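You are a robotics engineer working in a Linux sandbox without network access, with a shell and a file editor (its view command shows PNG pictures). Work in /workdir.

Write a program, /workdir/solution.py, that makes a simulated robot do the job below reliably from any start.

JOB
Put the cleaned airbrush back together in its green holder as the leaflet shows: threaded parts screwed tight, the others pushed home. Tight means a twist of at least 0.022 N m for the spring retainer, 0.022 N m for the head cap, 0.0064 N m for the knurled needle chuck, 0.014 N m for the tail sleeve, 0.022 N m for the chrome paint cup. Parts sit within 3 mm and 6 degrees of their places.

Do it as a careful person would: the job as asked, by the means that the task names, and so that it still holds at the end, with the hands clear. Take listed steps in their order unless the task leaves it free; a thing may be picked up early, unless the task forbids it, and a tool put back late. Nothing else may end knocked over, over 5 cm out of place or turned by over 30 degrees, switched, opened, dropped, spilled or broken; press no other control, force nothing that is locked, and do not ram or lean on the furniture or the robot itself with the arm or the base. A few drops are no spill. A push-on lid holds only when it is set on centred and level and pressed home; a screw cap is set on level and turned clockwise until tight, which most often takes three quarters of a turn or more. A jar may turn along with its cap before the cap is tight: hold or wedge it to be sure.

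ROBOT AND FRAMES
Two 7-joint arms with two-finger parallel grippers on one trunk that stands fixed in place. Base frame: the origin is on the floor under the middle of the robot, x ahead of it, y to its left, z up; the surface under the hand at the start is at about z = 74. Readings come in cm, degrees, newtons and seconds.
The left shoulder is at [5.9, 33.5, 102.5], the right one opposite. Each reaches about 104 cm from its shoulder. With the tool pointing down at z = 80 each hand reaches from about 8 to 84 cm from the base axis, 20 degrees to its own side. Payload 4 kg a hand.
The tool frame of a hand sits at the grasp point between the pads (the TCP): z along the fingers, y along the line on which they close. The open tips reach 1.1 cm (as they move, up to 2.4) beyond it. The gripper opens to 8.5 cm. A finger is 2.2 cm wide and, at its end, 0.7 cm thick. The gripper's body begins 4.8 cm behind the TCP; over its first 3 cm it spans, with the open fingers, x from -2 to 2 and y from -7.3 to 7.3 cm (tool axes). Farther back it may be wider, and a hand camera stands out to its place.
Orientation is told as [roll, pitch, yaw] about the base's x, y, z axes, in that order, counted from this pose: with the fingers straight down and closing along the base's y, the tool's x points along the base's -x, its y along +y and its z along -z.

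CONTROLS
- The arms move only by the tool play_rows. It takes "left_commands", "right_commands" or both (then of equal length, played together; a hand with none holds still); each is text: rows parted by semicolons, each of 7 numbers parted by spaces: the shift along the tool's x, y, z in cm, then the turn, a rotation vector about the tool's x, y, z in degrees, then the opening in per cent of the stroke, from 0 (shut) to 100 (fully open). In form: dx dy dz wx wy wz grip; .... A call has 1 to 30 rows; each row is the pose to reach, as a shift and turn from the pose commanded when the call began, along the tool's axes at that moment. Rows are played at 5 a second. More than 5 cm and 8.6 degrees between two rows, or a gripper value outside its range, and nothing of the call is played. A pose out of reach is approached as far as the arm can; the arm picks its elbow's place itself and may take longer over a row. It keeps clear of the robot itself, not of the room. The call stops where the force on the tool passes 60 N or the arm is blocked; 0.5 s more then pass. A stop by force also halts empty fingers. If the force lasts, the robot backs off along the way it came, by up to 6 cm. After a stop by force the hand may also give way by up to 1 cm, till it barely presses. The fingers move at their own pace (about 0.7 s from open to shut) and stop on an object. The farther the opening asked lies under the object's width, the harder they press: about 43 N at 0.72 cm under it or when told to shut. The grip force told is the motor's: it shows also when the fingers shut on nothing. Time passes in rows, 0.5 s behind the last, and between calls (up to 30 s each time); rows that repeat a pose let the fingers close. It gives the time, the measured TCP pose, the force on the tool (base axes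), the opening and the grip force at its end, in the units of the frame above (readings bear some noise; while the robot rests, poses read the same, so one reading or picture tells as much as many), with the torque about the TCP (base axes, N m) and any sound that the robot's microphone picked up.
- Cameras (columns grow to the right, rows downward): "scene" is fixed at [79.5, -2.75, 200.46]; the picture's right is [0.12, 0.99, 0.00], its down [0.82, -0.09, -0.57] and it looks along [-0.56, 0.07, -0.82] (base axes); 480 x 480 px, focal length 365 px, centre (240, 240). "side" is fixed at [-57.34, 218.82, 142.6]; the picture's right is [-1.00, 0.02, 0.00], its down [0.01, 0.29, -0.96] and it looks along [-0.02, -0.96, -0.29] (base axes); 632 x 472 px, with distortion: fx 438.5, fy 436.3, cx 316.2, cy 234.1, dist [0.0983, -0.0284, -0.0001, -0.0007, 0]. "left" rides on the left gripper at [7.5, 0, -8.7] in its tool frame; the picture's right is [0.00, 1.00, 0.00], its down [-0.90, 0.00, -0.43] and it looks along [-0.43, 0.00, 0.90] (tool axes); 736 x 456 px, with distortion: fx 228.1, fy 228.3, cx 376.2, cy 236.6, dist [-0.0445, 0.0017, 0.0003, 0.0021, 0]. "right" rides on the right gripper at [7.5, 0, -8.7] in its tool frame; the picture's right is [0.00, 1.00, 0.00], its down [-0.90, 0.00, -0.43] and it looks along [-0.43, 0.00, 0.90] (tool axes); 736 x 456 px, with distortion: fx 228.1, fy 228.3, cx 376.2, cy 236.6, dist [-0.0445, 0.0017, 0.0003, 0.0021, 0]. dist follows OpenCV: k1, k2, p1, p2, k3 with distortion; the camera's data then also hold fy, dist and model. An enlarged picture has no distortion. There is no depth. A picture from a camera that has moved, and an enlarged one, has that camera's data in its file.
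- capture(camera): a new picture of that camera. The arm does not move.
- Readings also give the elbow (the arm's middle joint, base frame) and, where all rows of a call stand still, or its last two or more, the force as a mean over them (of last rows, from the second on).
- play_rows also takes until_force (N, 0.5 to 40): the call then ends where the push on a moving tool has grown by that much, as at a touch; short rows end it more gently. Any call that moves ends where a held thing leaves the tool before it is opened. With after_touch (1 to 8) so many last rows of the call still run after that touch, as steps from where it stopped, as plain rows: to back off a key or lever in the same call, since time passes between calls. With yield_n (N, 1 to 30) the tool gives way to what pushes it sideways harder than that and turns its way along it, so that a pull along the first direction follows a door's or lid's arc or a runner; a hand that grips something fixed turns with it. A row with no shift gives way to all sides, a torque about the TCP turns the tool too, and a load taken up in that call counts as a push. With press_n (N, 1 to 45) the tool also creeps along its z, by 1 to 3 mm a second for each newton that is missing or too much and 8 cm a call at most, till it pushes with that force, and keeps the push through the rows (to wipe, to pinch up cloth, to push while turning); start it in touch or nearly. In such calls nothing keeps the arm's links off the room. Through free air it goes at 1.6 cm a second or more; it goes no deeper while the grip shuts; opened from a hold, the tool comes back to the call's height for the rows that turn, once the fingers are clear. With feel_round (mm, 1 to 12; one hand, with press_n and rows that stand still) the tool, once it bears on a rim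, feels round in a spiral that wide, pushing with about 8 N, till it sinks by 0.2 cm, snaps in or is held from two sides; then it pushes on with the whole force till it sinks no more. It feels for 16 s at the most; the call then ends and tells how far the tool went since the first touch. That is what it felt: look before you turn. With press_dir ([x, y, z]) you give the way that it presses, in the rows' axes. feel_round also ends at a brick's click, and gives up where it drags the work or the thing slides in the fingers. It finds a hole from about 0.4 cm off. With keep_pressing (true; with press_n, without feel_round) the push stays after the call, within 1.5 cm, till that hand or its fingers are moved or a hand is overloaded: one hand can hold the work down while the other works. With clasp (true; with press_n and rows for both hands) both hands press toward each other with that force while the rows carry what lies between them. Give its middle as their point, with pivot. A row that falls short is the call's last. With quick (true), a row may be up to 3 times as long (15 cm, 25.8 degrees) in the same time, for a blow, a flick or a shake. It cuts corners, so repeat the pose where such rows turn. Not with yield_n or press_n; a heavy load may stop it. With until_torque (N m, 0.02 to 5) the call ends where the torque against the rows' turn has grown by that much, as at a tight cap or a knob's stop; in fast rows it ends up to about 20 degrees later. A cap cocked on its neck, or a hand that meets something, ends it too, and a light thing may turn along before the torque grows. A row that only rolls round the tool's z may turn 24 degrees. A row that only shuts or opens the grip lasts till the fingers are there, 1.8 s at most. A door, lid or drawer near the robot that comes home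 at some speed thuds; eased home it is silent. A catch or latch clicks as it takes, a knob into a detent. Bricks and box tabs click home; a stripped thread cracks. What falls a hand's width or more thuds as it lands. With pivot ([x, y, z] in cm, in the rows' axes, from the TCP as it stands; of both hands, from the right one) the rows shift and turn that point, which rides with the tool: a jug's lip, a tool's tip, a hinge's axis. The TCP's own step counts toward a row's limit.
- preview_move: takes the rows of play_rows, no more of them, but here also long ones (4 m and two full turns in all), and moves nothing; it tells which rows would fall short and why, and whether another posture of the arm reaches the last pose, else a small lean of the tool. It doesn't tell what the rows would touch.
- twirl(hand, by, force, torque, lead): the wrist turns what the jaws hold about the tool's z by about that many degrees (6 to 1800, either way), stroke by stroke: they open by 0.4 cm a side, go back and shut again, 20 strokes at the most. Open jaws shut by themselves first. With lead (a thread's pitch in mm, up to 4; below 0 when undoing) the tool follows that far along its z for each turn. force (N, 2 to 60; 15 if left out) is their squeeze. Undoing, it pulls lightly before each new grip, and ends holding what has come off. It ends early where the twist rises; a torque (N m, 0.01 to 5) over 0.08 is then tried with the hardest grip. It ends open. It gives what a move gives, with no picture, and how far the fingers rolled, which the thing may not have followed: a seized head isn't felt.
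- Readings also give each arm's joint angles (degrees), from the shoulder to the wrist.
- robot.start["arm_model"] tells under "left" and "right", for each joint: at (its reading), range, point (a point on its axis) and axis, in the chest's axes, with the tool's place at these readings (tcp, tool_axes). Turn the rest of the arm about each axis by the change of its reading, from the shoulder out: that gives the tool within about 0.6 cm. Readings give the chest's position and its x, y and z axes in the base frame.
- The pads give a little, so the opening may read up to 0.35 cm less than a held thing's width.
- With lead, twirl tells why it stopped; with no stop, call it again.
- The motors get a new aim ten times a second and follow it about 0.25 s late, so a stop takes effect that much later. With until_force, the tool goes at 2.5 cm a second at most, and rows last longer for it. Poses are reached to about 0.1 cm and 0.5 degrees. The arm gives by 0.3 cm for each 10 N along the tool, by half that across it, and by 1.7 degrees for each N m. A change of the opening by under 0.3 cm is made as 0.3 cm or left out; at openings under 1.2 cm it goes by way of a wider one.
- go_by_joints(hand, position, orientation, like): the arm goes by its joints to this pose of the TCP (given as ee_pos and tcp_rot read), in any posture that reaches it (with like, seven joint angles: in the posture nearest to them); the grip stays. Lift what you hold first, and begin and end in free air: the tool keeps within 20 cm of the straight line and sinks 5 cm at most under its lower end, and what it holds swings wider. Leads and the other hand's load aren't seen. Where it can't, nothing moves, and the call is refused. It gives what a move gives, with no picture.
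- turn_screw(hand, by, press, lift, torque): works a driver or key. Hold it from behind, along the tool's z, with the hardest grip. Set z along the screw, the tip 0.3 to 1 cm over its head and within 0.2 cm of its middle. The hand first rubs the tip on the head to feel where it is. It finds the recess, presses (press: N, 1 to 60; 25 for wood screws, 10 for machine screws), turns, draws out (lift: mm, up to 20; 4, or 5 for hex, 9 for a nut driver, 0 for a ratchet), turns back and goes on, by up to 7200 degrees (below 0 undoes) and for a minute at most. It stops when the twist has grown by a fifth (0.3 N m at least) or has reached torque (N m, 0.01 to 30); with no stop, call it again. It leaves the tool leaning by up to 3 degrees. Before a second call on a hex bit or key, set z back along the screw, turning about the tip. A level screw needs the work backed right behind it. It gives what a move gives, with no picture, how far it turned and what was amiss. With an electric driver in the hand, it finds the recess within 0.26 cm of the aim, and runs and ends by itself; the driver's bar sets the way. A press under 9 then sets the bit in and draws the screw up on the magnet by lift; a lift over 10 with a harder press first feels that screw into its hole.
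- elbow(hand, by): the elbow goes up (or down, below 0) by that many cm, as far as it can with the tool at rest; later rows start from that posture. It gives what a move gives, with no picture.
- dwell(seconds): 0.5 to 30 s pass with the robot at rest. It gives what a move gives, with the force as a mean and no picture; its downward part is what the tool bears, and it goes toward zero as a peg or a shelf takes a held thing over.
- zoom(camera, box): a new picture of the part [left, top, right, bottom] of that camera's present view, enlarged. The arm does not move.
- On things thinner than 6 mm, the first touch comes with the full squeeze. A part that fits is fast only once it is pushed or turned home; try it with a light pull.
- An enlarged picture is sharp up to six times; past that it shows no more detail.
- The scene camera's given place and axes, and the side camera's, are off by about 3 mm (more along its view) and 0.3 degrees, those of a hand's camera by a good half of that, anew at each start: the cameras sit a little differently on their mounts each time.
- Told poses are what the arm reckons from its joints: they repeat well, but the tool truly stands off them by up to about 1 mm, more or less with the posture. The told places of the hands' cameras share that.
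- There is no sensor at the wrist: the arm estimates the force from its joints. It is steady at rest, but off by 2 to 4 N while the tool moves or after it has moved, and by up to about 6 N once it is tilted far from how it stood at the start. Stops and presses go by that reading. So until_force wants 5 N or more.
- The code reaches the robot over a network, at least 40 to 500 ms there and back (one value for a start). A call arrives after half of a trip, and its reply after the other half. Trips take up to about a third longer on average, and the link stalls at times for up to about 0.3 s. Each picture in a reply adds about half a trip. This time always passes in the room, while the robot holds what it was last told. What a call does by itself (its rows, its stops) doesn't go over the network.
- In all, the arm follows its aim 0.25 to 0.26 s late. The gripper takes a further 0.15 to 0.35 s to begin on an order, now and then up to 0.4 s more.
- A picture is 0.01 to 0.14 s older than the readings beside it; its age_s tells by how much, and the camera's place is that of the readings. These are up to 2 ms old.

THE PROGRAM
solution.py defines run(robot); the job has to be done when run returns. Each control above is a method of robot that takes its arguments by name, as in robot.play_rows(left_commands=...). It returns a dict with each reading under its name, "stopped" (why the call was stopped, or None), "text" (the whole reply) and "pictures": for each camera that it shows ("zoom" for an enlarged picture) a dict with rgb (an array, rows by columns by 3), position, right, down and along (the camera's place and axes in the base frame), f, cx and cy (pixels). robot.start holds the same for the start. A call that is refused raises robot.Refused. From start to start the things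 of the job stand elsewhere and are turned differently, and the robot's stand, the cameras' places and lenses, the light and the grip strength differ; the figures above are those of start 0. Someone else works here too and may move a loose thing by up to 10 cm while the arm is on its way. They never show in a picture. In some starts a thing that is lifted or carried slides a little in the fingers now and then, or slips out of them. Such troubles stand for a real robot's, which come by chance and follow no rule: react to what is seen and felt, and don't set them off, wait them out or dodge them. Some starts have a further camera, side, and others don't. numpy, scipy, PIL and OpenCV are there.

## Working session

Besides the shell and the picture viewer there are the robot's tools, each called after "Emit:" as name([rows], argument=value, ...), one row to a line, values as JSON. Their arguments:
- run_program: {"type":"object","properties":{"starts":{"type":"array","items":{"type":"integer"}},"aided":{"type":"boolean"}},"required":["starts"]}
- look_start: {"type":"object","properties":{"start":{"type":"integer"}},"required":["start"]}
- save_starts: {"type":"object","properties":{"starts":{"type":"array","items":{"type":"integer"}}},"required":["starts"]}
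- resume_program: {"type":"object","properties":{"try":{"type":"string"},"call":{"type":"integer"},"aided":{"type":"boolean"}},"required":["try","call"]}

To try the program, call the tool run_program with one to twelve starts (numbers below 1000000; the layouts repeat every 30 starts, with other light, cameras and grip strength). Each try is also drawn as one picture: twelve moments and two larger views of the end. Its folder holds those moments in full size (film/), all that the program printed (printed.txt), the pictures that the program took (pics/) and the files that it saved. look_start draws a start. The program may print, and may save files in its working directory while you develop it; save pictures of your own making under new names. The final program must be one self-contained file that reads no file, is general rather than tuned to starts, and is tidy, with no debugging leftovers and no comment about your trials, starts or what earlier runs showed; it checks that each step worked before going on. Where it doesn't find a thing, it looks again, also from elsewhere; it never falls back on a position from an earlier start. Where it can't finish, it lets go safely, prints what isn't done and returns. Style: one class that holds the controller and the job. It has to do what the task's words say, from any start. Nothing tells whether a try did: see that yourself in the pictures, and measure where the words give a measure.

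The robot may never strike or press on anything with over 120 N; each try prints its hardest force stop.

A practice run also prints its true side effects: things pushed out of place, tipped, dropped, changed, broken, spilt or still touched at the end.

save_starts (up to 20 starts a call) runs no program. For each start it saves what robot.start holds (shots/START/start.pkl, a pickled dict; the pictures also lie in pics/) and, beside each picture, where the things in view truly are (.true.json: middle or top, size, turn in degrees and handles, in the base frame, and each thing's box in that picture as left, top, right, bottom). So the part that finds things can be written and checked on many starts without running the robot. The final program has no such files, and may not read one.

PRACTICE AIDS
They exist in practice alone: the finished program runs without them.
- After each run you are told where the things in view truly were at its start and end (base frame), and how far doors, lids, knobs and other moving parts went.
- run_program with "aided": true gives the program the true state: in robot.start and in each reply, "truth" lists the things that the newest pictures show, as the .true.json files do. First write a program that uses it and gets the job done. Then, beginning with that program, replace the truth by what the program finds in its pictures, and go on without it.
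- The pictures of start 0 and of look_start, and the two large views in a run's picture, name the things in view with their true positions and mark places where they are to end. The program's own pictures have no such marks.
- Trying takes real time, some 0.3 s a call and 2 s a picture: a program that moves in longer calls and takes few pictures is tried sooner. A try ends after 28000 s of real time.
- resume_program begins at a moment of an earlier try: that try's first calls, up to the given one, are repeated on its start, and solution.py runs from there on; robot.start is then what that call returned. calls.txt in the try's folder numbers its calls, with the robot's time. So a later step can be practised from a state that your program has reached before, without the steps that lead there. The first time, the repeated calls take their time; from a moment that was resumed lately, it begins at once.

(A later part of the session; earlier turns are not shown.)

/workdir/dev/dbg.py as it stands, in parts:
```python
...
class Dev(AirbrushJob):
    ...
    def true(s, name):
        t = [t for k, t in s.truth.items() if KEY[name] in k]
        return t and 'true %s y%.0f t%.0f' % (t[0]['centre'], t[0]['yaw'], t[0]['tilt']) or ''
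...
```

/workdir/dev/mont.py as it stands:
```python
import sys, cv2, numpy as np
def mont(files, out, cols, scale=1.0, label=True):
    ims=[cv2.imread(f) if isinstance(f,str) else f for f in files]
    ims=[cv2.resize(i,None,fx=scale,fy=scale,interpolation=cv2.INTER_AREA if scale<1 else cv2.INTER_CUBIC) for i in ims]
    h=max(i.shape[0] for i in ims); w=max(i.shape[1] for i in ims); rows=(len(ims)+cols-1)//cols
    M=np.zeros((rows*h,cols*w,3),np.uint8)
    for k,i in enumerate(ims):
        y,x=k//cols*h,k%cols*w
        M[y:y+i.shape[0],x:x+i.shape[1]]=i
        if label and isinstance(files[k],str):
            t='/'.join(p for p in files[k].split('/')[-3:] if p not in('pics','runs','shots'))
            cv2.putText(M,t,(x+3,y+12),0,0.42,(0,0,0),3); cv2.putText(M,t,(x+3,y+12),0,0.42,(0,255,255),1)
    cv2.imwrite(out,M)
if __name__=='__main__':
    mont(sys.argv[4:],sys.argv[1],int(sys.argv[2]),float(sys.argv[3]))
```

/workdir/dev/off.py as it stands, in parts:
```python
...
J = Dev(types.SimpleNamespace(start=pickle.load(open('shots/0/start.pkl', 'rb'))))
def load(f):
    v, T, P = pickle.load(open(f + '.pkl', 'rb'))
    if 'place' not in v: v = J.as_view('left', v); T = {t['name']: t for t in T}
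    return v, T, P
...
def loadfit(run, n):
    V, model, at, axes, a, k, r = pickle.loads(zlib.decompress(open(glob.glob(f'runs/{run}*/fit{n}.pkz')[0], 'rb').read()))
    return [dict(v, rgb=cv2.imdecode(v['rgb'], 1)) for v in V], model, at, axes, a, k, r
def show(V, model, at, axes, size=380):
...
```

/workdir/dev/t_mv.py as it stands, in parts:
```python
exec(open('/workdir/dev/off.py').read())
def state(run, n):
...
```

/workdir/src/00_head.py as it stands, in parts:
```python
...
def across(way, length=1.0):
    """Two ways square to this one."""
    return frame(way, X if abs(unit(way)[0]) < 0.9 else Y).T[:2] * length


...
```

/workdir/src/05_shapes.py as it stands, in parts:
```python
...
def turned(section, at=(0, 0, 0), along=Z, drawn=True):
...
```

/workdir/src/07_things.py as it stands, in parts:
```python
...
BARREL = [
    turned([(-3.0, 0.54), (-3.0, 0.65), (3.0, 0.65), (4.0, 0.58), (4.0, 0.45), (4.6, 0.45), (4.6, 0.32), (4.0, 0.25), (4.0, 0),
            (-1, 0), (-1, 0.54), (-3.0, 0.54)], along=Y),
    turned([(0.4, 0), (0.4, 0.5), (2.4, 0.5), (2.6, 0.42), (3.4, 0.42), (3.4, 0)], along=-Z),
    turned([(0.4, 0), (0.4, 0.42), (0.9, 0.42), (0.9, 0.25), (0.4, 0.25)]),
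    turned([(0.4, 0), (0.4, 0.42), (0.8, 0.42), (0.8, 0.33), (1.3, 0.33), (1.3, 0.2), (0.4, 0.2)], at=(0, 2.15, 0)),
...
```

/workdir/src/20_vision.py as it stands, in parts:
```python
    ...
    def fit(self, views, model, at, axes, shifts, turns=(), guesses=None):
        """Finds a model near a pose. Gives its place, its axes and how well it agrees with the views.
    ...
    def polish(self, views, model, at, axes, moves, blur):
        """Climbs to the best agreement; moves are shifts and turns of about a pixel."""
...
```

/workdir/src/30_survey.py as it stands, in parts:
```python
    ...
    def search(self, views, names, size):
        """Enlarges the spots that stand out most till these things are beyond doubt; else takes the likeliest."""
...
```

View /workdir/v/a.png

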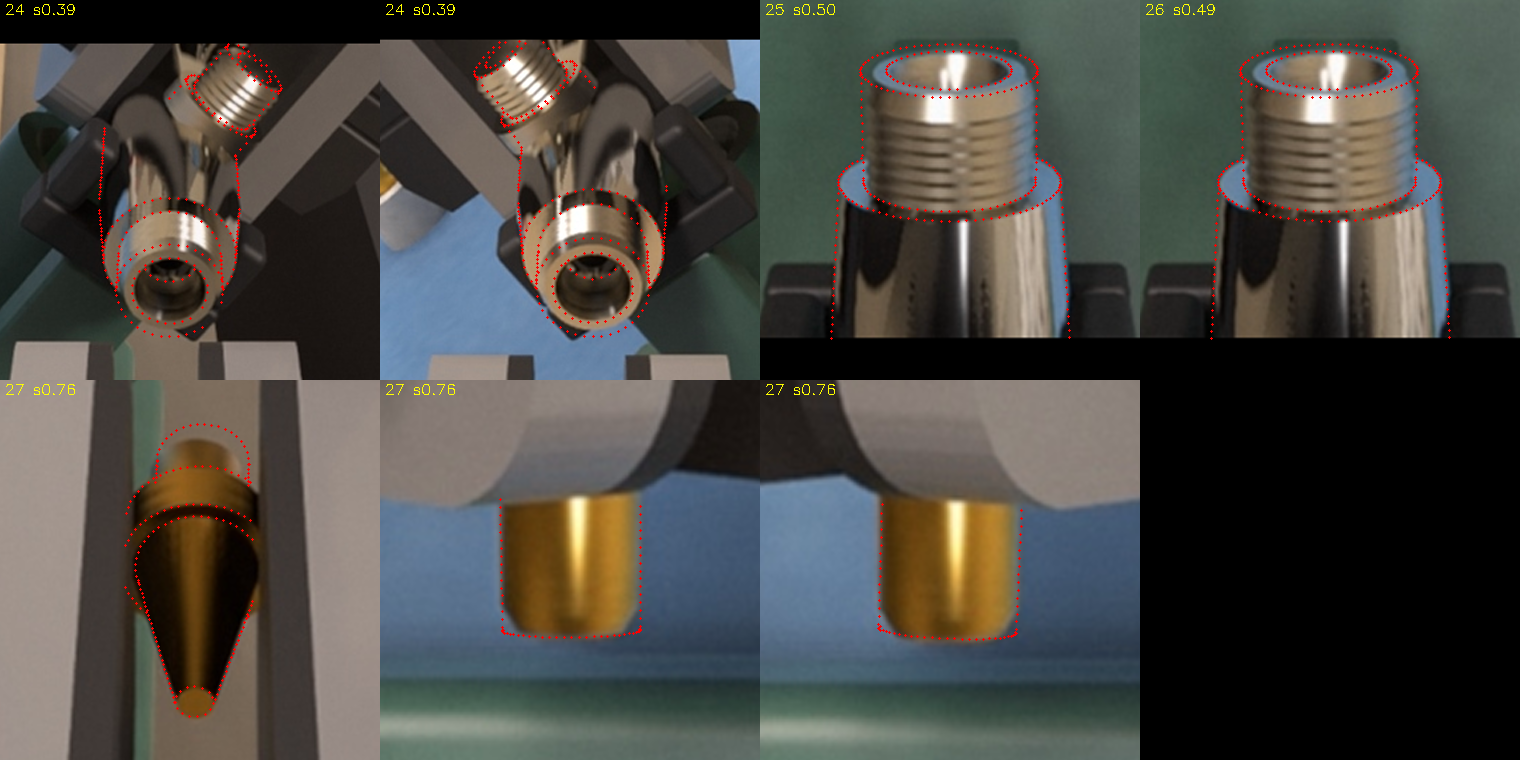

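```bash
cd /workdir; for r in 3 12 0 1 13 10 18; do echo == $r; awk '/enter left nozzle/{f=1;n=0} /push_home|TROUBLE/{if(f&&n>0)print; f=0} f&&/-> push/{n++; if(n<5)print}' runs/054_start$r/log.txt | sed 's/^ *//' | cut -c1-120 | head -12; grep -h 'in hand' runs/054_start$r/log.txt | sed -n 2p | sed 's/^ *//'| cut -c1-150; done
```

```text
== 3
#219 -> push 5.2 short 0.43 [30.69 24.87 82.  ] dF [0.7 5.2 0.3] w 0.72
#220 -> push 2.1 short 0.32 [30.68 24.76 82.04] dF [-0.6  2.2 -0.1] w 0.67
#220 == state push_home real 1046 cpu 59 sim 548 [34.32, 62.4, 112.78] [8.7, -0.29, 128.81]
#208 -> in hand [0.01 0.02 2.83] [ 0.  0. -1.] [30.75 25.06 82.09] t89.7 h86.0 true [30.7, 25.0, 82.1] y-4 t90
== 12
#230 -> push 5.9 short 0.64 [40.74 10.01 82.04] dF [0.9 5.8 0.8] w 0.72
#232 -> push 9.5 short 0.60 [40.72  9.97 82.04] dF [-0.2  9.6  2.8] w 0.72
#233 -> push 7.5 short 0.58 [40.72  9.95 82.04] dF [-0.2  7.6  1.3] w 0.72
#235 -> push 9.3 short 0.55 [40.72  9.92 82.06] dF [-1.   9.4  2. ] w 0.72
#283 == state push_home real 1698 cpu 68 sim 602 [44.6, 46.0, 113.1] [16.29, -6.3, 133.3]
#220 -> in hand [0.01 0.05 2.91] [ 0.  0. -1.] [40.55  9.87 82.18] t89.9 h86.7 true [40.6, 9.9, 82.2] y-4 t90
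== 0
#240 -> push 7.0 short 0.59 [30.64 10.11 82.12] dF [-0.3  7.   1.1] w 0.71
#243 -> push 9.7 short 0.47 [30.59 10.   82.15] dF [1.1 9.7 2.2] w 0.71
#245 -> push 8.3 short 0.42 [30.62  9.94 82.18] dF [-0.8  8.3  1.9] w 0.71
#246 -> push 8.3 short 0.38 [30.65  9.9  82.19] dF [0.2 8.3 0.1] w 0.71
#248 == state push_home real 1096 cpu 78 sim 500 [45.11, 46.51, 110.39] [10.2, -8.3, 136.29]
#386 -> push 6.5 short 0.48 [30.56  9.63 82.02] dF [-0.2  6.5  1.3] w 0.69
#388 -> push 8.1 short 0.41 [30.54  9.56 82.06] dF [-1.   8.1  3.4] w 0.69
#389 -> push 7.3 short 0.33 [30.56  9.48 82.05] dF [0.5 7.3 1.3] w 0.69
#389 == state push_home real 1915 cpu 112 sim 754 [45.8, 44.3, 110.0] [9.99, -8.31, 136.3]
#161 -> in hand [-0.8  -0.84  1.1 ] [-0.79 -0.   -0.61] [48.19 -6.26 85.  ] t0.7 h180.0 true [48.4, -6.3, 84.6] y-61 t90
== 1
#232 -> push 5.0 short 0.63 [29.11 20.27 81.9 ] dF [-0.1  5.   0.5] w 0.72
#235 -> push 9.2 short 0.59 [29.12 20.23 81.9 ] dF [-1.2  9.4  0.5] w 0.72
#237 -> push 8.6 short 0.48 [29.11 20.12 81.92] dF [0.1 8.6 1.8] w 0.72
#238 -> push 7.6 short 0.42 [29.1  20.06 81.9 ] dF [0.4 7.6 0.8] w 0.72
#241 == state push_home real 1057 cpu 65 sim 516 [38.1, 59.11, 110.1] [7.41, -2.69, 131.6]
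#228 -> in hand [-0.03  0.04  2.83] [ 0.04 -0.02 -1.  ] [29.14 20.44 81.99] t87.5 h85.9 true [29.2, 20.4, 82.0] y-5 t90
== 13
#187 -> push 5.7 short 0.52 [29.95 20.55 82.02] dF [2.5 5.6 1.1] w 0.71
#189 -> push 8.3 short 0.44 [29.92 20.47 82.01] dF [0.2 8.3 0.4] w 0.71
#191 -> push 9.4 short 0.39 [29.93 20.42 82.  ] dF [0.1 9.4 2.8] w 0.68
#193 -> push 9.7 short 0.33 [29.92 20.36 82.  ] dF [0.4 9.7 1.4] w 0.68
#193 == state push_home real 888 cpu 58 sim 430 [37.59, 59.2, 111.9] [8.11, -2.5, 131.4]
#180 -> in hand [0.01 0.01 2.79] [ 0.  0. -1.] [29.87 20.6  82.15] t89.9 h86.9 true [29.8, 20.5, 82.1] y-3 t90
== 10
#256 -> push 5.2 short 0.76 [30.32 14.89 81.99] dF [-1.2  5.3  1.1] w 0.7
#258 -> push 8.9 short 0.69 [30.31 14.82 82.02] dF [0.1 9.  1.8] w 0.7
#259 -> push 7.7 short 0.64 [30.35 14.77 82.04] dF [-1.2  7.8 -0.1] w 0.7
#262 -> push 9.2 short 0.60 [30.36 14.73 82.04] dF [0.1 9.2 1.4] w 0.7
#303 == state push_home real 1632 cpu 69 sim 665 [43.0, 52.09, 108.8] [8.8, -5.11, 133.9]
#247 -> in hand [-0.04  0.02  2.74] [ 0.05 -0.04 -1.  ] [30.49 15.27 81.92] t86.8 h86.3 true [30.5, 15.1, 81.9] y-4 t90
== 18
#196 -> push 6.2 short 0.64 [45.23 17.66 81.81] dF [ 0.6  6.2 -1.8] w 0.72
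#198 -> push 7.5 short 0.63 [45.26 17.65 81.78] dF [1.1 7.5 0.5] w 0.72
#201 -> push 8.5 short 0.60 [45.25 17.62 81.79] dF [-0.5  8.6 -1. ] w 0.72
#202 -> push 8.1 short 0.57 [45.28 17.59 81.83] dF [-1.5  8.2  0.8] w 0.72
#243 == state push_home real 1424 cpu 58 sim 543 [41.38, 54.12, 111.12] [18.4, -1.09, 126.9]
#191 -> in hand [ 0.11 -0.1   3.04] [ 0.16 -0.07 -0.98] [45.44 17.42 82.35] t80.2 h89.2 true [45.4, 17.7, 82.1] y-8 t98
```

```bash
cd /workdir; for x in "10 391" "1 492" "13 204" "16 454" "16 670" "1 701"; do set -- $x; echo "== $x"; grep "^ *#$2 fit[0-9]" runs/054_start$1/log.txt | sed 's/^ *//' | cut -c1-120; done; cat > dev/sm.py <<'E'
exec(open('/workdir/dev/off.py').read())
ims = []
for x in sys.argv[1:]:
    run, n = x.split(':')
    V, model, at, axes, a, k, r = loadfit(run + '/../' + run + '/../' + run if 0 else run, n) if 0 else (lambda t: ([dict(v, rgb=cv2.imdecode(v['rgb'], 1)) for v in t[0]], *t[1:]))(pickle.loads(zlib.decompress(open(f'runs/{run}/fit{n}.pkz', 'rb').read())))
    for im in show(V, model, *r[:2]): cv2.putText(im, f'{run[4:]} {n} s{r[2]:.2f}', (4, 14), 0, .5, (0, 255, 255)); ims.append(im)
mont(ims, 'v/a.png', min(4, len(ims)))
E
sed -i "s#glob.glob(f'runs/{run}\*/fit{n}.pkz')\[0\]#f'runs/{run}/fit{n}.pkz'#" dev/off.py; grep -n 'def loadfit' -A1 dev/off.py
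```

```text
== 10 391
#391 fit39 line_up s0.41 by [-0.07 -0.09  0.16] [0. 0. 0.] 1.3s
#391 fit40 agreeing s0.18 by [-0.08 -0.01  0.  ] [0. 0. 0.] 0.3s
== 1 492
#492 fit66 line_up s0.42 by [-0.02  0.18 -0.02] [0. 0. 0.] 1.5s
#492 fit67 agreeing s0.31 by [ 0.01 -0.25 -0.06] [0. 0. 0.] 0.5s
#492 fit68 agreeing s0.17 by [ 0.01 -0.4  -0.09] [0. 0. 0.] 0.5s
== 13 204
#204 fit27 agreeing s0.41 by [ 0.01 -0.    0.01] [0. 0. 0.] 0.4s
#204 fit28 agreeing s0.18 by [ 0.01 -0.46  0.3 ] [0. 0. 0.] 0.4s
== 16 454
#454 fit58 line_up s0.54 by [-0.08  0.08  0.12] [0. 0. 0.] 1.7s
#454 fit59 agreeing s0.00 by [-0.55  0.55  0.02] [0. 0. 0.] 0.4s
== 16 670
#670 fit78 line_up s0.53 by [-0.12  0.06  0.14] [0. 0. 0.] 1.8s
#670 fit79 agreeing s0.00 by [-0.55  0.55  0.02] [0. 0. 0.] 0.5s
== 1 701
#701 fit81 line_up s0.55 by [-0.01  0.17  0.07] [0. 0. 0.] 1.8s
#701 fit82 agreeing s0.00 by [-0.55  0.55  0.05] [0. 0. 0.] 0.4s
38:def loadfit(run, n):
39-    V, model, at, axes, a, k, r = pickle.loads(zlib.decompress(open(f'runs/{run}/fit{n}.pkz', 'rb').read()))
```

```bash
cd /workdir; python3 dev/sm.py 054_start10:39 054_start10:40 054_start13:28 054_start1:66 054_start1:67 054_start1:68 054_start16:58 054_start16:59 054_start1:82
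```

```text
(no output)
```

View /workdir/v/a.png

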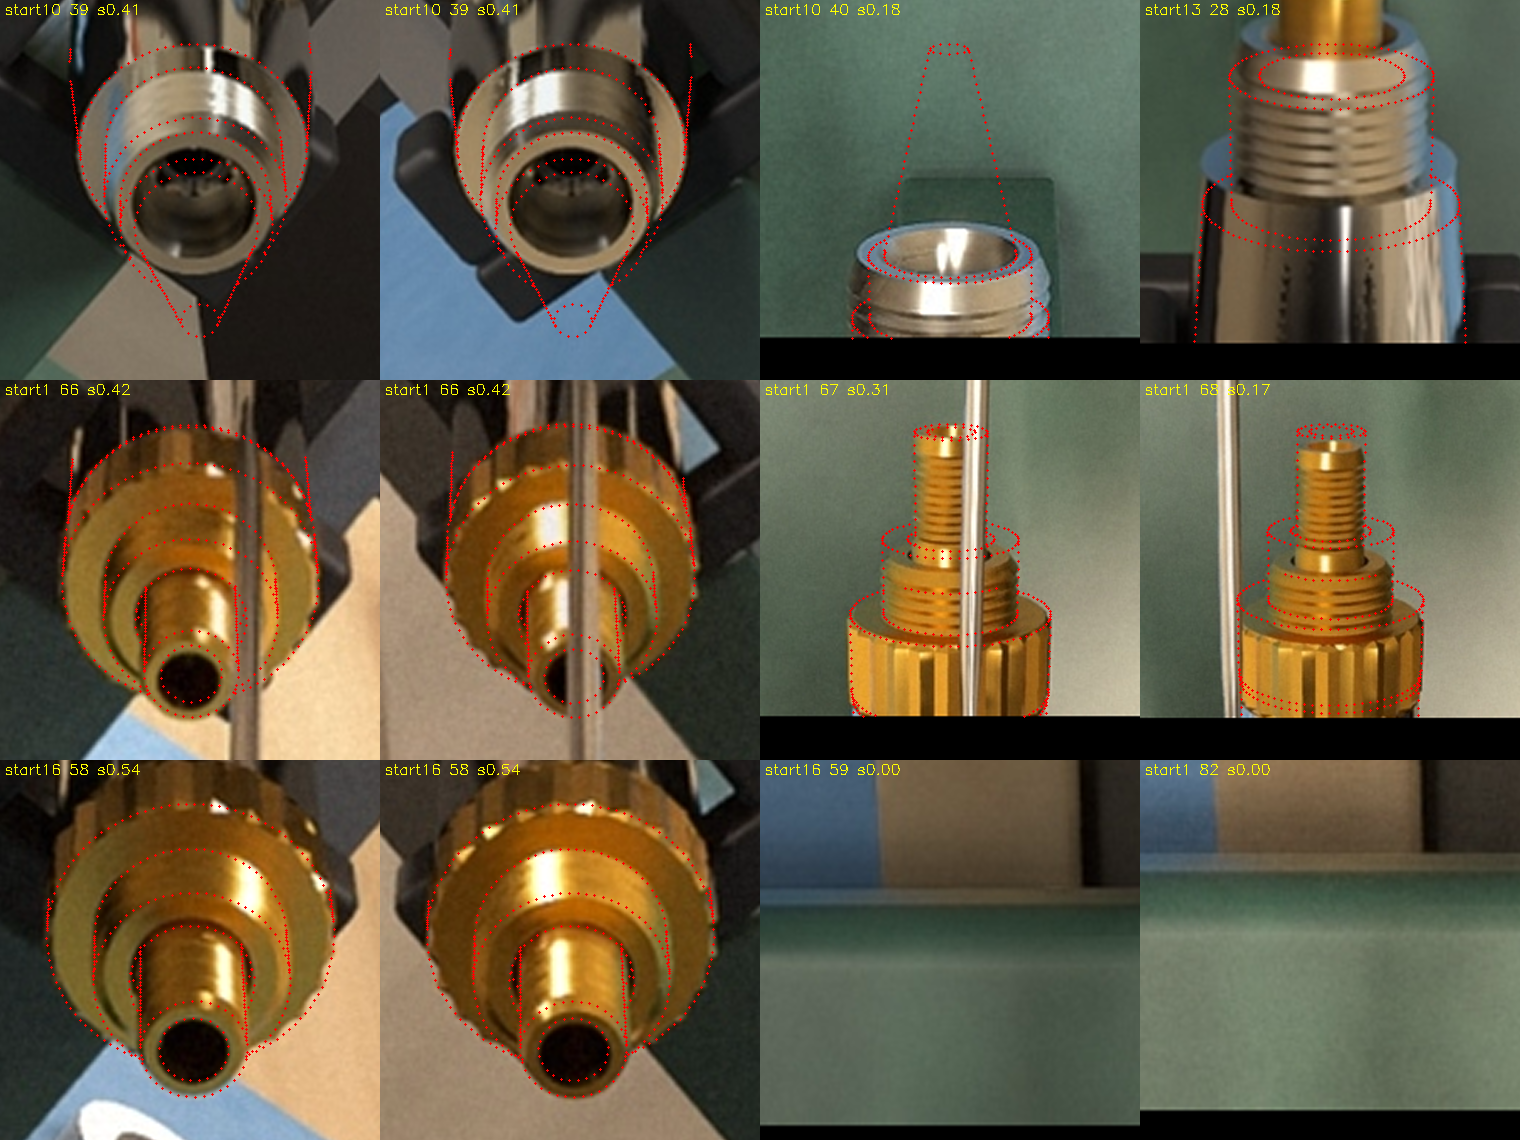

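```bash
cd /workdir; sed -n '/#193 push_home/,/#276 TROUBLE/p' runs/054_start13/log.txt | grep -v '== state\|creep' | sed 's/^ *//' | cut -c1-170 | head -50; python3 - <<'E'
exec(open('/workdir/dev/off.py').read())
ims=[]
for n in (27,28):
    V=loadfit('054_start13',n)[0]; ims.append(V[0]['rgb'][:,:,::-1])
mont(ims,'v/a.png',2)
E
```

```text
#193 push_home left nozzle 15
#193 -> push 9.7 short 0.33 [29.92 20.36 82.  ] dF [0.4 9.7 1.4] w 0.68
#195 -> push 13.6 short 0.29 [29.93 20.32 82.01] dF [-2.  13.8  3.2] w 0.68
#198 -> push 17.1 short 0.14 [29.92 20.17 82.03] dF [ 0.5 17.1  2.1] w 0.68
#202 measure_short left nozzle
#204 fit27 agreeing s0.41 by [ 0.01 -0.    0.01] [0. 0. 0.] 0.4s
#204 fit28 agreeing s0.18 by [ 0.01 -0.46  0.3 ] [0. 0. 0.] 0.4s
#204 TROUBLE a camera doesn't show the airbrush clearly ['measure_short', 'agreeing']
#204  l [30.04, 22.72, 82.07] F [-1.  -3.5  2.3] w 1.8 0 [59.2, 90.0, 146.4] [-40.  76.  -1. 118. 132. -79.  10.]
#204  r [29.51, 13.37, 83.96] F [ 0.4 -1.6  0.1] w 1.27 48 [-0.1, -0.4, -93.2] [  88.   46.   42.   88.  146.  -59. -129.]
#204 recover
#209 set_up
#209 move_holder
#209 fit_part nozzle
#212 steady_barrel right
#220 locate holder
#220 fit29 locate s0.59 by [ 0.04 -0.11  0.01] [ 0. -0.  0.] 5.3s
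#220 -> [29.5  12.93 78.62] t0.0 h86.7 true [29.4, 13.0, 78.5] y-93 t0
#224 locate holder
#224 fit30 locate s0.52 by [-0.02 -0.04  0.  ] [0. 0. 0.] 0.8s
#224 -> [29.48 12.89 78.62] t0.0 h86.7 true [29.4, 13.0, 78.5] y-93 t0
#230 squeeze right barrel 1.3
#231 -> r [29.49, 13.39, 83.95] F [-0.8 -0.1 -0.6] w 1.27 47 [-0.1, -0.1, -93.3] [  88.   46.   42.   89.  145.  -59. -129.]
#231 grip_again left nozzle
#236 squeeze left nozzle 0.74
#237 -> l [29.88, 20.12, 82.15] F [-2.  -3.4  1.9] w 0.68 48 [-28.1, 89.8, 58.7] [-18.  79.  20. 122. 120. -98.  27.]
#237 push_home left nozzle 15
#240 -> push 10.2 short 0.15 [29.86 19.97 82.15] dF [-0.2 10.3  2. ] w 0.68
#243 -> push 13.4 short 0.09 [29.86 19.91 82.18] dF [ 0.5 13.4  2.8] w 0.68
#246 -> push 16.4 short -0.02 [29.88 19.8  82.16] dF [ 0.2 16.4  4.3] w 0.68
#249 >> heard: snap
#250 measure_short left nozzle
#252 fit31 agreeing s0.43 by [ 0.01  0.05 -0.13] [0. 0. 0.] 0.3s
#252 fit32 agreeing s0.46 by [ 0.01 -0.16  0.11] [0. 0. 0.] 0.3s
#252 fit33 measure_short s0.64 by [ 0.01 -0.16  0.06] [0. 0. 0.] 0.2s
#252 -> short 0.14 [29.77 17.98 82.13] t90.0 h86.7 true [29.8, 17.9, 82.0] y-4 t92 barrel [29.48 12.89 82.13] true [29.5, 13.3, 80.6] y-85 t90
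#252 grip_again left nozzle
#254 squeeze left nozzle 0.74
#255 -> l [29.89, 19.96, 82.13] F [-0.1 -2.2  1.3] w 0.68 47 [-129.9, 89.9, -43.4] [-18.  79.  20. 121. 121. -98.  27.]
#255 push_home left nozzle 21
#257 -> push 9.3 short 0.05 [29.94 19.86 82.16] dF [-0.   9.3  2. ] w 0.68
#260 -> push 13.4 short -0.09 [29.89 19.73 82.16] dF [-1.7 13.6  1.8] w 0.68
#263 -> push 15.8 short -0.19 [29.86 19.63 82.21] dF [-1.  15.9  2.4] w 0.68
#264 -> push 13.3 short -0.28 [29.89 19.54 82.19] dF [ 0.4 13.3  2.3] w 0.68
#268 measure_short left nozzle
#270 fit34 agreeing s0.40 by [ 0.06  0.03 -0.07] [0. 0. 0.] 0.3s
#270 fit35 agreeing s0.46 by [ 0.06 -0.23  0.15] [0. 0. 0.] 0.3s
#270 fit36 measure_short s0.68 by [-0.   -0.29  0.07] [0. 0. 0.] 0.3s
#270 -> short 0.01 [29.77 17.84 82.13] t90.0 h86.7 true [29.8, 17.7, 82.0] y-4 t90 barrel [29.48 12.89 82.13] true [29.5, 13.2, 80.6] y106 t90
#270 grip_again left nozzle
```

View /workdir/v/a.png

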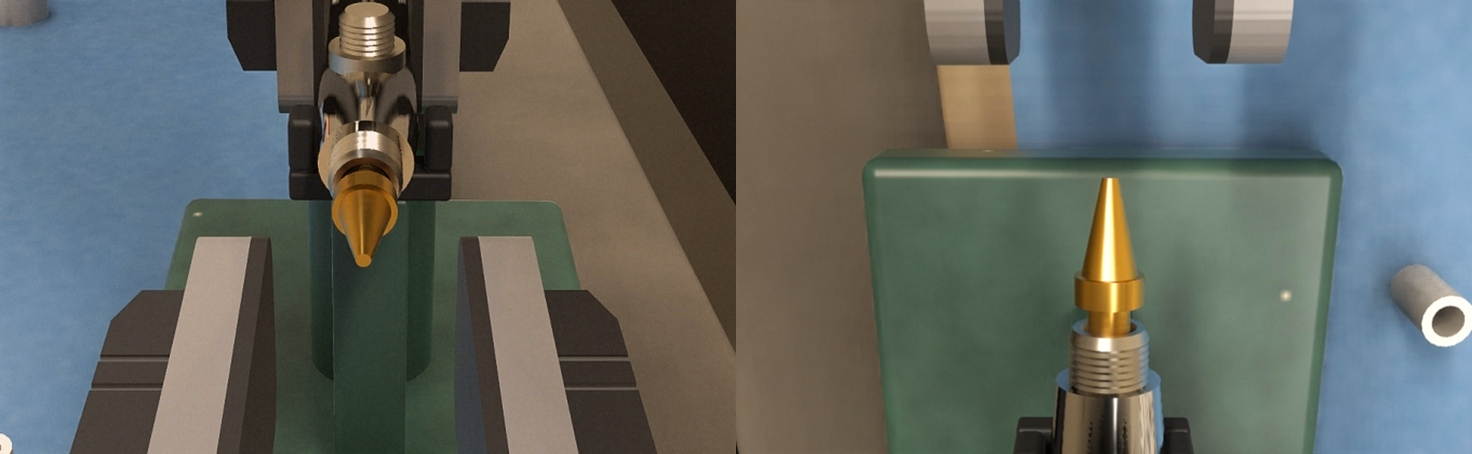

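```bash
cd /workdir; ls shots | tr '\n' ' '; echo; python3 - <<'E'
import json,glob,numpy as np
for s in range(20):
    T={}
    for f in glob.glob(f'shots/{s}/pics/*.true.json'):
        d=json.load(open(f)); d=d if isinstance(d,list) else d.get('things',d)
        for t in d: T[t['name']]=t
    g=lambda k:[t for n,t in T.items() if k in n]
    tr=g('return spring')[0]['centre']; b=np.array(tr[:2])-[4.5,-11.5]
    out=f'{s:2d} board {b.round(0)}'
    for k in ('chrome','cup lid','airbrush holder'):
        for t in g(k)[:1]: out+=f" | {k[:7]} uv {(np.array(t['centre'][:2])-b).round(0)} z{t['centre'][2]} y{t['yaw']:.0f} t{t['tilt']:.0f}"
    print(out)
E
```

```text
0 1 10 11 12 13 14 15 16 17 18 19 2 3 4 5 6 7 8 9 
 0 board [42. -6.] | chrome uv [-15.  -2.] z75.4 y-174 t94 | cup lid uv [-12.  27.] z75.8 y-154 t0 | airbrus uv [3. 0.] z78.5 y-172 t0
 1 board [40.  3.] | chrome uv [-2. 13.] z76.0 y-126 t69 | cup lid uv [-12.  13.] z75.8 y-146 t0 | airbrus uv [ 2. -1.] z78.5 y-165 t0
 2 board [47. -4.] | chrome uv [12. 12.] z76.0 y-101 t69 | cup lid uv [ 9. 20.] z75.8 y-109 t0 | airbrus uv [ 4. -3.] z78.5 y-44 t0
 3 board [42.  8.] | chrome uv [-12.  -7.] z76.0 y19 t69 | cup lid uv [-16.   8.] z75.4 y-92 t90 | airbrus uv [4. 0.] z78.5 y168 t0
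 4 board [42. -6.] | chrome uv [-12.  23.] z76.0 y140 t69 | cup lid uv [-17.  14.] z75.0 y67 t128 | airbrus uv [5. 0.] z78.5 y28 t0Traceback (most recent call last):
  File "<stdin>", line 8, in <module>
IndexError: list index out of range
```

```bash
cd /workdir; python3 - <<'E'
import json,glob,numpy as np
for s in range(20):
    T={}
    for f in glob.glob(f'shots/{s}/pics/*.true.json'):
        d=json.load(open(f)); d=d if isinstance(d,list) else d.get('things',d)
        for t in d: T[t['name']]=t
    g=lambda k:[t for n,t in T.items() if k in n]
    for k,o in (('return spring',[4.5,-11.5]),('tail sleeve',[4.5,-18.5]),('needle tube',[-2.5,-11.5])):
        if g(k): b=np.array(g(k)[0]['centre'][:2])-o; break
    out=f'{s:2d} board {b.round(0)}'
    for k in ('chrome','cup lid'):
        for t in g(k)[:1]: out+=f" | {k[:7]} uv {(np.array(t['centre'][:2])-b).round(0)} z{t['centre'][2]} y{t['yaw']:.0f} t{t['tilt']:.0f}"
    print(out)
E
sed -n '/#45 /,/#75 TROUBLE/p' runs/054_start10/log.txt | grep -v '== state' | sed 's/^ *//' | cut -c1-200 | head -30; grep -h 'recognise\|-> cup\|-> lid' runs/054_start0/log.txt | sed -n 1,12p | grep '>' | cut -c1-150
```

```text
 0 board [42. -6.] | chrome uv [-15.  -2.] z75.4 y-174 t94 | cup lid uv [-12.  27.] z75.8 y-154 t0
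 1 board [40.  3.] | chrome uv [-2. 13.] z76.0 y-126 t69 | cup lid uv [-12.  13.] z75.8 y-146 t0
 2 board [47. -4.] | chrome uv [12. 12.] z76.0 y-101 t69 | cup lid uv [ 9. 20.] z75.8 y-109 t0
 3 board [42.  8.] | chrome uv [-12.  -7.] z76.0 y19 t69 | cup lid uv [-16.   8.] z75.4 y-92 t90
 4 board [42. -6.] | chrome uv [-12.  23.] z76.0 y140 t69 | cup lid uv [-17.  14.] z75.0 y67 t128
 5 board [52. -6.] | chrome uv [ 8. 13.] z76.0 y-111 t69 | cup lid uv [-5. 20.] z76.0 y-154 t16
 6 board [50.  6.] | chrome uv [-6. 24.] z76.0 y-107 t69 | cup lid uv [-10.  -7.] z75.8 y20 t0
 7 board [ 42. -12.] | chrome uv [-1. 18.] z76.0 y75 t69 | cup lid uv [12. -3.] z75.8 y-143 t0
 8 board [42. -2.] | chrome uv [-9. 22.] z76.0 y16 t69 | cup lid uv [12.  1.] z75.8 y91 t0
 9 board [52. -2.] | chrome uv [12. 15.] z76.0 y162 t69 | cup lid uv [-14.  10.] z75.8 y-136 t0
10 board [42. -2.] | chrome uv [-4. 25.] z76.0 y126 t69 | cup lid uv [-18.  14.] z74.9 y173 t180
11 board [50. -3.] | chrome uv [-2. 13.] z76.0 y-129 t69 | cup lid uv [ 0. 21.] z75.8 y-80 t0
12 board [52. -6.] | chrome uv [-13. -11.] z76.0 y-36 t69 | cup lid uv [-14.  10.] z75.8 y173 t0
13 board [42.  4.] | chrome uv [ 7. 18.] z76.0 y26 t69 | cup lid uv [-12.  15.] z75.8 y-178 t0
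14 board [41. -0.] | chrome uv [-2. 18.] z76.0 y142 t69 | cup lid uv [-12.  23.] z75.8 y25 t0
15 board [47.  4.] | chrome uv [ 9. 23.] z76.0 y136 t69 | cup lid uv [11. -7.] z75.8 y-144 t0
16 board [ 40. -10.] | chrome uv [10. -8.] z76.0 y134 t69 | cup lid uv [11. 23.] z75.8 y-57 t0
17 board [52.  4.] | chrome uv [ 7. 20.] z76.0 y168 t69 | cup lid uv [-1. 22.] z75.8 y50 t0
18 board [57.  0.] | chrome uv [ 8. 21.] z76.0 y-170 t69 | cup lid uv [-3. 18.] z75.8 y-17 t0
19 board [46.  2.] | chrome uv [-10.  21.] z76.0 y104 t69 | cup lid uv [-13.   8.] z75.8 y-10 t0
      #28 -> cup s0.41 [26.56 -9.27 75.12] t75.7 h177.4 true [27.1, -8.5, 75.4] y-174 t94
      #30 -> cup s0.50 [26.88 -8.37 75.42] t93.6 h187.2 true [27.1, -8.5, 75.4] y-174 t94
      #32 -> lid s0.79 [30.3 20.2 75.8] t0.7 h147.9 true [30.4, 20.1, 75.8] y-154 t0
      #34 -> cup s0.33 [32.33 -8.11 76.32] t90.5 h359.7 true [27.1, -8.5, 75.4] y-174 t94
      #36 -> cup s0.51 [40.63 -8.81 76.02] t90.8 h278.0 true [27.1, -8.5, 75.4] y-174 t94
```

```bash
cd /workdir; awk '/put_elsewhere lid/{f=1} f{print; n++} n>52{exit}' runs/054_start10/log.txt | grep -v '== state\|fit[0-9]' | sed 's/^ *//' | cut -c1-330
```

```text
#58 put_elsewhere lid
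#59 >> right hand out of reach, approached as far as the arm can: row 6 (row 6: joint 4 at its end (1 is at the shoulder); short by 2.0 cm and 0.0 degrees)
#59 TROUBLE the right hand can't reach its aim ['reach', 'rise', 'move', 'play']
#59  l [41.75, 38.39, 105.9] F [ 0.  -1.  -1.2] w 2.26 0 [0.0, 0.2, 0.0] [ 55.  25.  92.  97. 155. -84.  40.]
#59  r [46.59, 25.15, 92.0] F [ 0.3 -1.5 -0.9] w 3.63 0 [-0.6, -0.1, 130.3] [  56.   73.   38.    2.  142. -105.   76.]
#59 recover
#60 >> right hand out of reach, approached as far as the arm can: row 4 (row 4: joint 4 at its end (1 is at the shoulder); short by 0.6 cm and 0.0 degrees)
#60 set_up
#60 put_elsewhere lid
#63 grasp left lid
#71 locate lid
#71 -> [24.11 12.67 74.83] t172.6 h337.7 true [24.1, 12.6, 74.9] y173 t180
#73 >> left hand out of reach, approached as far as the arm can: row 7 (row 7: joint 4 at its end (1 is at the shoulder); short by 0.5 cm and 0.0 degrees)
#73 TROUBLE the left hand can't reach its aim ['grasp', 'close_in', 'move', 'play']
#73  l [23.98, 12.62, 77.22] F [ 0.3 -0.3 -0.3] w 3.92 0 [-0.9, -7.1, -14.9] [ 58.  29.   7. 145. 158.   0. -14.]
#73  r [41.79, -41.61, 105.87] F [0.  1.  0.3] w 3.63 0 [-0.2, -0.1, -0.1] [ 48.  25.  90.  97. 155. -84.  44.]
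#73 recover
#75 set_up
#75 put_elsewhere lid
#75 TROUBLE no hand can move the lid ['put_elsewhere', 'carry']
#75  l [23.39, 12.86, 93.96] F [-0.1 -0.6 -2.6] w 3.92 0 [-0.8, -7.1, -14.9] [156.  10. 115. 132. 170. -46. -19.]
#75  r [41.78, -41.61, 105.87] F [-0.1  1.1  0.4] w 3.63 0 [-0.2, 0.0, -0.1] [ 48.  25.  90.  97. 155. -84.  44.]
#75 recover
#75 set_up
#75 find lid
#79 recognise left
#81 -> lid s0.76 [23.99 12.64 75.07] t170.3 h203.1 true [24.1, 12.6, 74.9] y173 t180
#81 put_elsewhere lid
#82 grasp left lid
#90 locate lid
#90 -> [24.08 12.69 74.95] t174.2 h302.6 true [24.1, 12.6, 74.9] y173 t180
#95 locate lid
#95 -> [23.99 12.68 74.94] t174.2 h302.6 true [24.1, 12.6, 74.9] y173 t180
#101 squeeze left lid 2.8
#102 -> l [23.86, 12.86, 76.84] F [ 0.2 -0.7 -1. ] w 2.77 48 [-3.6, -3.9, -15.0] [ 40.  30.  -9. 144.  83.   4.  64.]
#102 put_down left 0.0
#110 seat_barrel
#110 move_holder
#112 grasp right holder
#120 locate holder
#120 -> [46.   -3.13 78.43] t0.0 h272.8 true [45.8, -3.1, 78.5] y93 t0
#124 locate holder
```

```bash
cd /workdir; sed -n '/#270 grip_again/,/#344 TROUBLE/p' runs/054_start13/log.txt | grep -v '== state\|creep' | sed 's/^ *//' | cut -c1-170 | head -12;  sed -n '270,277p' runs/054_start13/calls.txt | cut -c1-200; grep -A3 'TROUBLE the fingers meet 0.55' runs/054_start10/log.txt | cut -c1-170; grep -B6 'TROUBLE the fingers meet 0.55' runs/054_start10/log.txt | cut -c1-170
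```

```text
#270 grip_again left nozzle
#274 squeeze left nozzle 0.74
#276 TROUBLE the fingers meet 0.47 cm on the nozzle, not 0.74 ['squeeze']
#276  l [29.87, 19.75, 82.1] F [-0.6 -1.6  1.7] w 1.8 0 [27.2, 90.0, 114.0] [-18.  79.  20. 122. 120. -98.  27.]
#276  r [29.51, 13.15, 83.96] F [-0.7 -5.2  1.9] w 1.27 48 [0.0, 0.0, -93.6] [  88.   46.   43.   89.  145.  -59. -129.]
#276 recover
#281 set_up
#281 move_holder
#281 fit_part nozzle
#283 steady_barrel right
#291 locate holder
#291 fit37 locate s0.59 by [ 0.05 -0.23 -0.01] [ 0.  -0.   0.1] 5.6s
270 586.0 s zoom
271 587.8 s play_rows
272 590.0 s play_rows
273 591.3 s play_rows
274 592.5 s play_rows
275 594.3 s play_rows
276 595.6 s play_rows
277 598.4 s play_rows
      #341 TROUBLE the fingers meet 0.55 cm on the nozzle, not 0.74 ['squeeze']
      #341  l [30.37, 14.26, 82.05] F [-1.3 -3.1  1.7] w 1.81 0 [-9.3, 89.9, 76.7] [-24.  78.   0. 124. 117. -80.  20.]
      #341  r [30.0, 7.94, 83.74] F [-0.1 -4.8 -0.6] w 1.29 47 [0.1, -0.4, -93.8] [  86.   41.   42.   98.  147.  -53. -125.]
#341 recover
    #337 fit33 agreeing s0.51 by [-0.03 -0.08  0.06] [0. 0. 0.] 0.3s
    #337 fit34 measure_short s0.43 by [-0.05 -0.66 -0.  ] [0. 0. 0.] 0.3s
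    #337 -> short 0.00 [30.2  12.29 82.07] t90.0 h86.0 true [30.3, 12.0, 81.1] y-48 t170 barrel [29.85  7.35 82.07] true [29.9, 7.5, 80.7] y-110 t91
  #337 == state grip_again real 1962 cpu 72 sim 725 [42.51, 51.79, 111.8] [8.71, -5.0, 133.81]
  #337 grip_again left nozzle
    #339 squeeze left nozzle 0.74
      #341 TROUBLE the fingers meet 0.55 cm on the nozzle, not 0.74 ['squeeze']
```

```bash
cd /workdir; for d in runs/053_* runs/054_*; do awk '/ measure_short (left|right)/{n=$4; sc=""} /fit[0-9]+ agreeing/{sc=sc" "$4} /fit[0-9]+ measure_short/{s=$4; getline; if ($0 ~ /-> short/) print n, s, "short", $4, "agree", sc; else print n, s, "TROUBLE", sc}' $d/log.txt; done | sort | awk '{printf "%s | ", $0; if (NR%3==0) print ""}'
```

```text
cap s0.53 short 0.08 agree  s0.32 s0.31 | cap s0.58 short 0.00 agree  s0.36 s0.35 | cap s0.61 short 0.00 agree  s0.30 s0.33 | 
cap s0.61 short 0.00 agree  s0.31 s0.35 | lid s0.07 TROUBLE  s0.59 s0.72 | lid s0.09 TROUBLE  s0.51 s0.96 | 
nozzle s0.36 short 0.00 agree  s0.36 s0.54 | nozzle s0.37 short -0.30 agree  s0.46 s0.59 | nozzle s0.37 short 0.03 agree  s0.47 s0.52 | 
nozzle s0.39 short 0.05 agree  s0.51 s0.61 | nozzle s0.40 short -0.55 agree  s0.30 s0.54 | nozzle s0.40 short 0.00 agree  s0.39 s0.48 | 
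nozzle s0.43 short 0.00 agree  s0.47 s0.51 | nozzle s0.44 short 0.02 agree  s0.27 s0.37 | nozzle s0.48 short 0.00 agree  s0.42 s0.47 | 
nozzle s0.60 short 0.01 agree  s0.43 s0.47 | nozzle s0.61 short 0.57 agree  s0.42 s0.49 | nozzle s0.64 short 0.09 agree  s0.43 s0.49 | 
nozzle s0.64 short 0.14 agree  s0.43 s0.46 | nozzle s0.65 short 0.03 agree  s0.46 s0.49 | nozzle s0.65 short 0.05 agree  s0.46 s0.50 | 
nozzle s0.67 short 0.06 agree  s0.39 s0.40 | nozzle s0.68 short 0.00 agree  s0.37 s0.35 | nozzle s0.68 short 0.01 agree  s0.39 s0.44 | 
nozzle s0.68 short 0.01 agree  s0.40 s0.46 | nozzle s0.69 short 0.01 agree  s0.44 s0.43 | retainer s0.42 short -0.06 agree  s0.40 s0.60 | 
retainer s0.46 short 0.06 agree  s0.52 s0.66 | retainer s0.46 short 0.07 agree  s0.53 s0.57 | retainer s0.47 short 0.07 agree  s0.53 s0.60 | 
spring s0.44 short -0.60 agree  s0.46 s0.67 | spring s0.46 short 0.46 agree  s0.36 s0.54 | spring s0.46 short 0.50 agree  s0.35 s0.44 | 
spring s0.47 short -0.06 agree  s0.49 s0.55 | spring s0.49 short 0.13 agree  s0.57 s0.67 | spring s0.51 short 0.12 agree  s0.58 s0.67 | 
spring s0.54 short 0.33 agree  s0.45 s0.50 | spring s0.56 short 0.12 agree  s0.59 s0.59 | spring s0.57 short 0.36 agree  s0.39 s0.43 | 
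trigger s0.46 short 0.04 agree  s0.52 s0.40 | trigger s0.47 short 0.04 agree  s0.45 s0.40 | trigger s0.51 short 0.03 agree  s0.38 s0.35 | 
trigger s0.54 short 0.05 agree  s0.44 s0.37 | tube s0.74 short 0.04 agree  s0.34 s0.62 | tube s0.75 short 0.00 agree  s0.44 s0.57 | 
tube s0.75 short 0.00 agree  s0.51 s0.56 | tube s0.75 short 0.02 agree  s0.38 s0.65 | tube s0.76 short 0.07 agree  s0.42 s0.52 | 
tube s0.77 short 0.00 agree  s0.45 s0.59 | 
```

```bash
cd /workdir; cat > dev/t_front.py <<'E'
exec(open('/workdir/dev/off.py').read())
import re
F = []
for st in (0, 1, 3, 4, 10, 12, 13, 18):
    L_ = open(f'runs/054_start{st}/log.txt').read(); i = L_.index('line_up left nozzle'); n = int(re.search(r'fit(\d+) line_up', L_[i:]).group(1))
    F += [(st, loadfit(f'054_start{st}', n), loadfit(f'054_start{st}', n + 1))]
def barrel(ro, rf, ri, ch, yf, ys, rs):
    return [turned([(-3.0, 0.54), (-3.0, 0.65), (3.0, 0.65), (ys, rs), (ys, ro), (yf - ch, ro), (yf, rf), (yf, ri), (4.0, ri), (4.0, 0), (-1, 0), (-1, 0.54), (-3.0, 0.54)], along=Y)] + BARREL[1:]
def ev(p, verbose=False):
    m = barrel(*p); S = []
    for st, own, w in F:
        V, _, at, axes, a, k, r = own
        mv = np.c_[np.eye(3) * 0.01, np.zeros((3, 3))]
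        a1, _, s1 = J.polish(V, m, r[0], axes, mv, 2.0)
        W, wm, wat, _, wa, _, wr = w
        a2, _, s2 = J.polish(W, m, r[0] + wr[0] - wat, axes, np.c_[across(wat - W[0]['place']) * .01, np.zeros((2, 3))], 2.0)
        S.append((s1, s2))
        if verbose: print(st, a1 - r[0], '%.2f %.2f' % (s1, s2))
    return np.mean(S, axis=0)
p = np.array([0.43, 0.385, 0.30, 0.08, 4.6, 4.0, 0.58]); best = ev(p); print(best)
for rnd in range(2):
    for k, d in enumerate([.01, .01, .01, .03, .03, .03, .01]):
        for sg in (1, -1):
            while True:
                q = p.copy(); q[k] += sg * d; e = ev(q)
                if e.sum() > best.sum() + .002: p, best = q, e
                else: break
    print(p.round(3).tolist(), best, flush=True)
ev(p, True)
E
time python3 dev/t_front.py
```

```text
[0.5  0.64]
[0.44, 0.395, 0.31, 0.08, 4.6, 4.0, 0.58] [0.5  0.64]
[0.44, 0.395, 0.31, 0.08, 4.6, 4.0, 0.58] [0.5  0.64]
0 [-0.  0. -0.] 0.53 0.63
1 [0. 0. 0.] 0.50 0.71
3 [-0.    0.01 -0.  ] 0.44 0.63
4 [-0.   -0.01 -0.  ] 0.54 0.61
10 [ 0. -0. -0.] 0.60 0.57
12 [0.   0.01 0.  ] 0.54 0.63
13 [ 0. -0.  0.] 0.55 0.68
18 [-0.02  0.05  0.01] 0.33 0.66
real	0m40.553s
user	0m38.272s
sys	0m0.354s
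```

```bash
cd /workdir; grep -h -o 'heard[^|]*' runs/0[3-5]*/log.txt runs/0[3-5]*/printed.txt 2>/dev/null | sort | uniq -c | sort -rn | head; grep -h -B12 'heard: snap' runs/054_start{3,12,0,1}/log.txt | grep -v 'creep\|== state' | grep 'push\|heard' | sed 's/^ *//' | cut -c1-60 | tr '\n' '|' | sed 's/snap|/snap\n/g' | sed 's/\[[^|]*|/|/g' | cut -c1-330; grep -h '>>' runs/054_*/log.txt | sed 's/^ *#[0-9]* >> //; s/[0-9.]\+/N/g' | cut -c1-150 | sort | uniq -c | sort -rn | head -20
```

```text
     17 heard: snap
      4 heard: thud 
      4 heard: thud
      1 heard: thud, thud
      1 heard: snap 
#219 -> push 5.2 short 0.43 |#220 -> push 2.1 short 0.32 |#220 push_home left nozzle 15|#223 -> push 9.8 short 0.20 |#226 -> push 12.8 short -0.05 |#227 >> heard: snap
#299 push_home left nozzle 21|#303 -> push 10.1 short 0.36 |#305 -> push 12.8 short 0.26 |#308 -> push 16.7 short 0.13 |#311 -> push 19.4 short -0.03 |#316 -> push 23.0 short -0.26 |#317 >> heard: snap
#388 -> push 8.1 short 0.41 |#389 -> push 7.3 short 0.33 |#389 push_home left nozzle 15|#390 -> push 9.3 short 0.31 |#393 -> push 12.4 short 0.20 |#396 -> push 16.3 short -0.01 |#397 >> heard: snap
#240 -> push 8.2 short 0.38 |#241 -> push 6.5 short 0.34 |#241 push_home left nozzle 15|#242 -> push 10.9 short 0.33 |#245 -> push 14.4 short 0.25 |#249 -> push 15.8 short -0.14 |#250 >> heard: snap
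#321 -> push -0.6 short 0.24 |#321 push_home right tube 15|#325 >> heard: snap
     88 strokes: N
     15 fingers rolled: N | strokes: N | stopped: the twist at the wrist rose to the torque asked for
      8 heard: snap
      4 heard: thud
      2 right hand out of reach, approached as far as the arm can: row N (row N: joint N at its end (N is at the shoulder); short by N cm and N degrees)
      2 heard: thud | stopped (right hand): the held thing left the tool; the commanded pose is now the measured one
      2 heard: thud | stopped (left hand): the held thing left the tool; the commanded pose is now the measured one
      1 left hand out of reach, approached as far as the arm can: row N (row N: joint N at its end (N is at the shoulder); short by N cm and N degrees)
      1 heard: thud, thud
```

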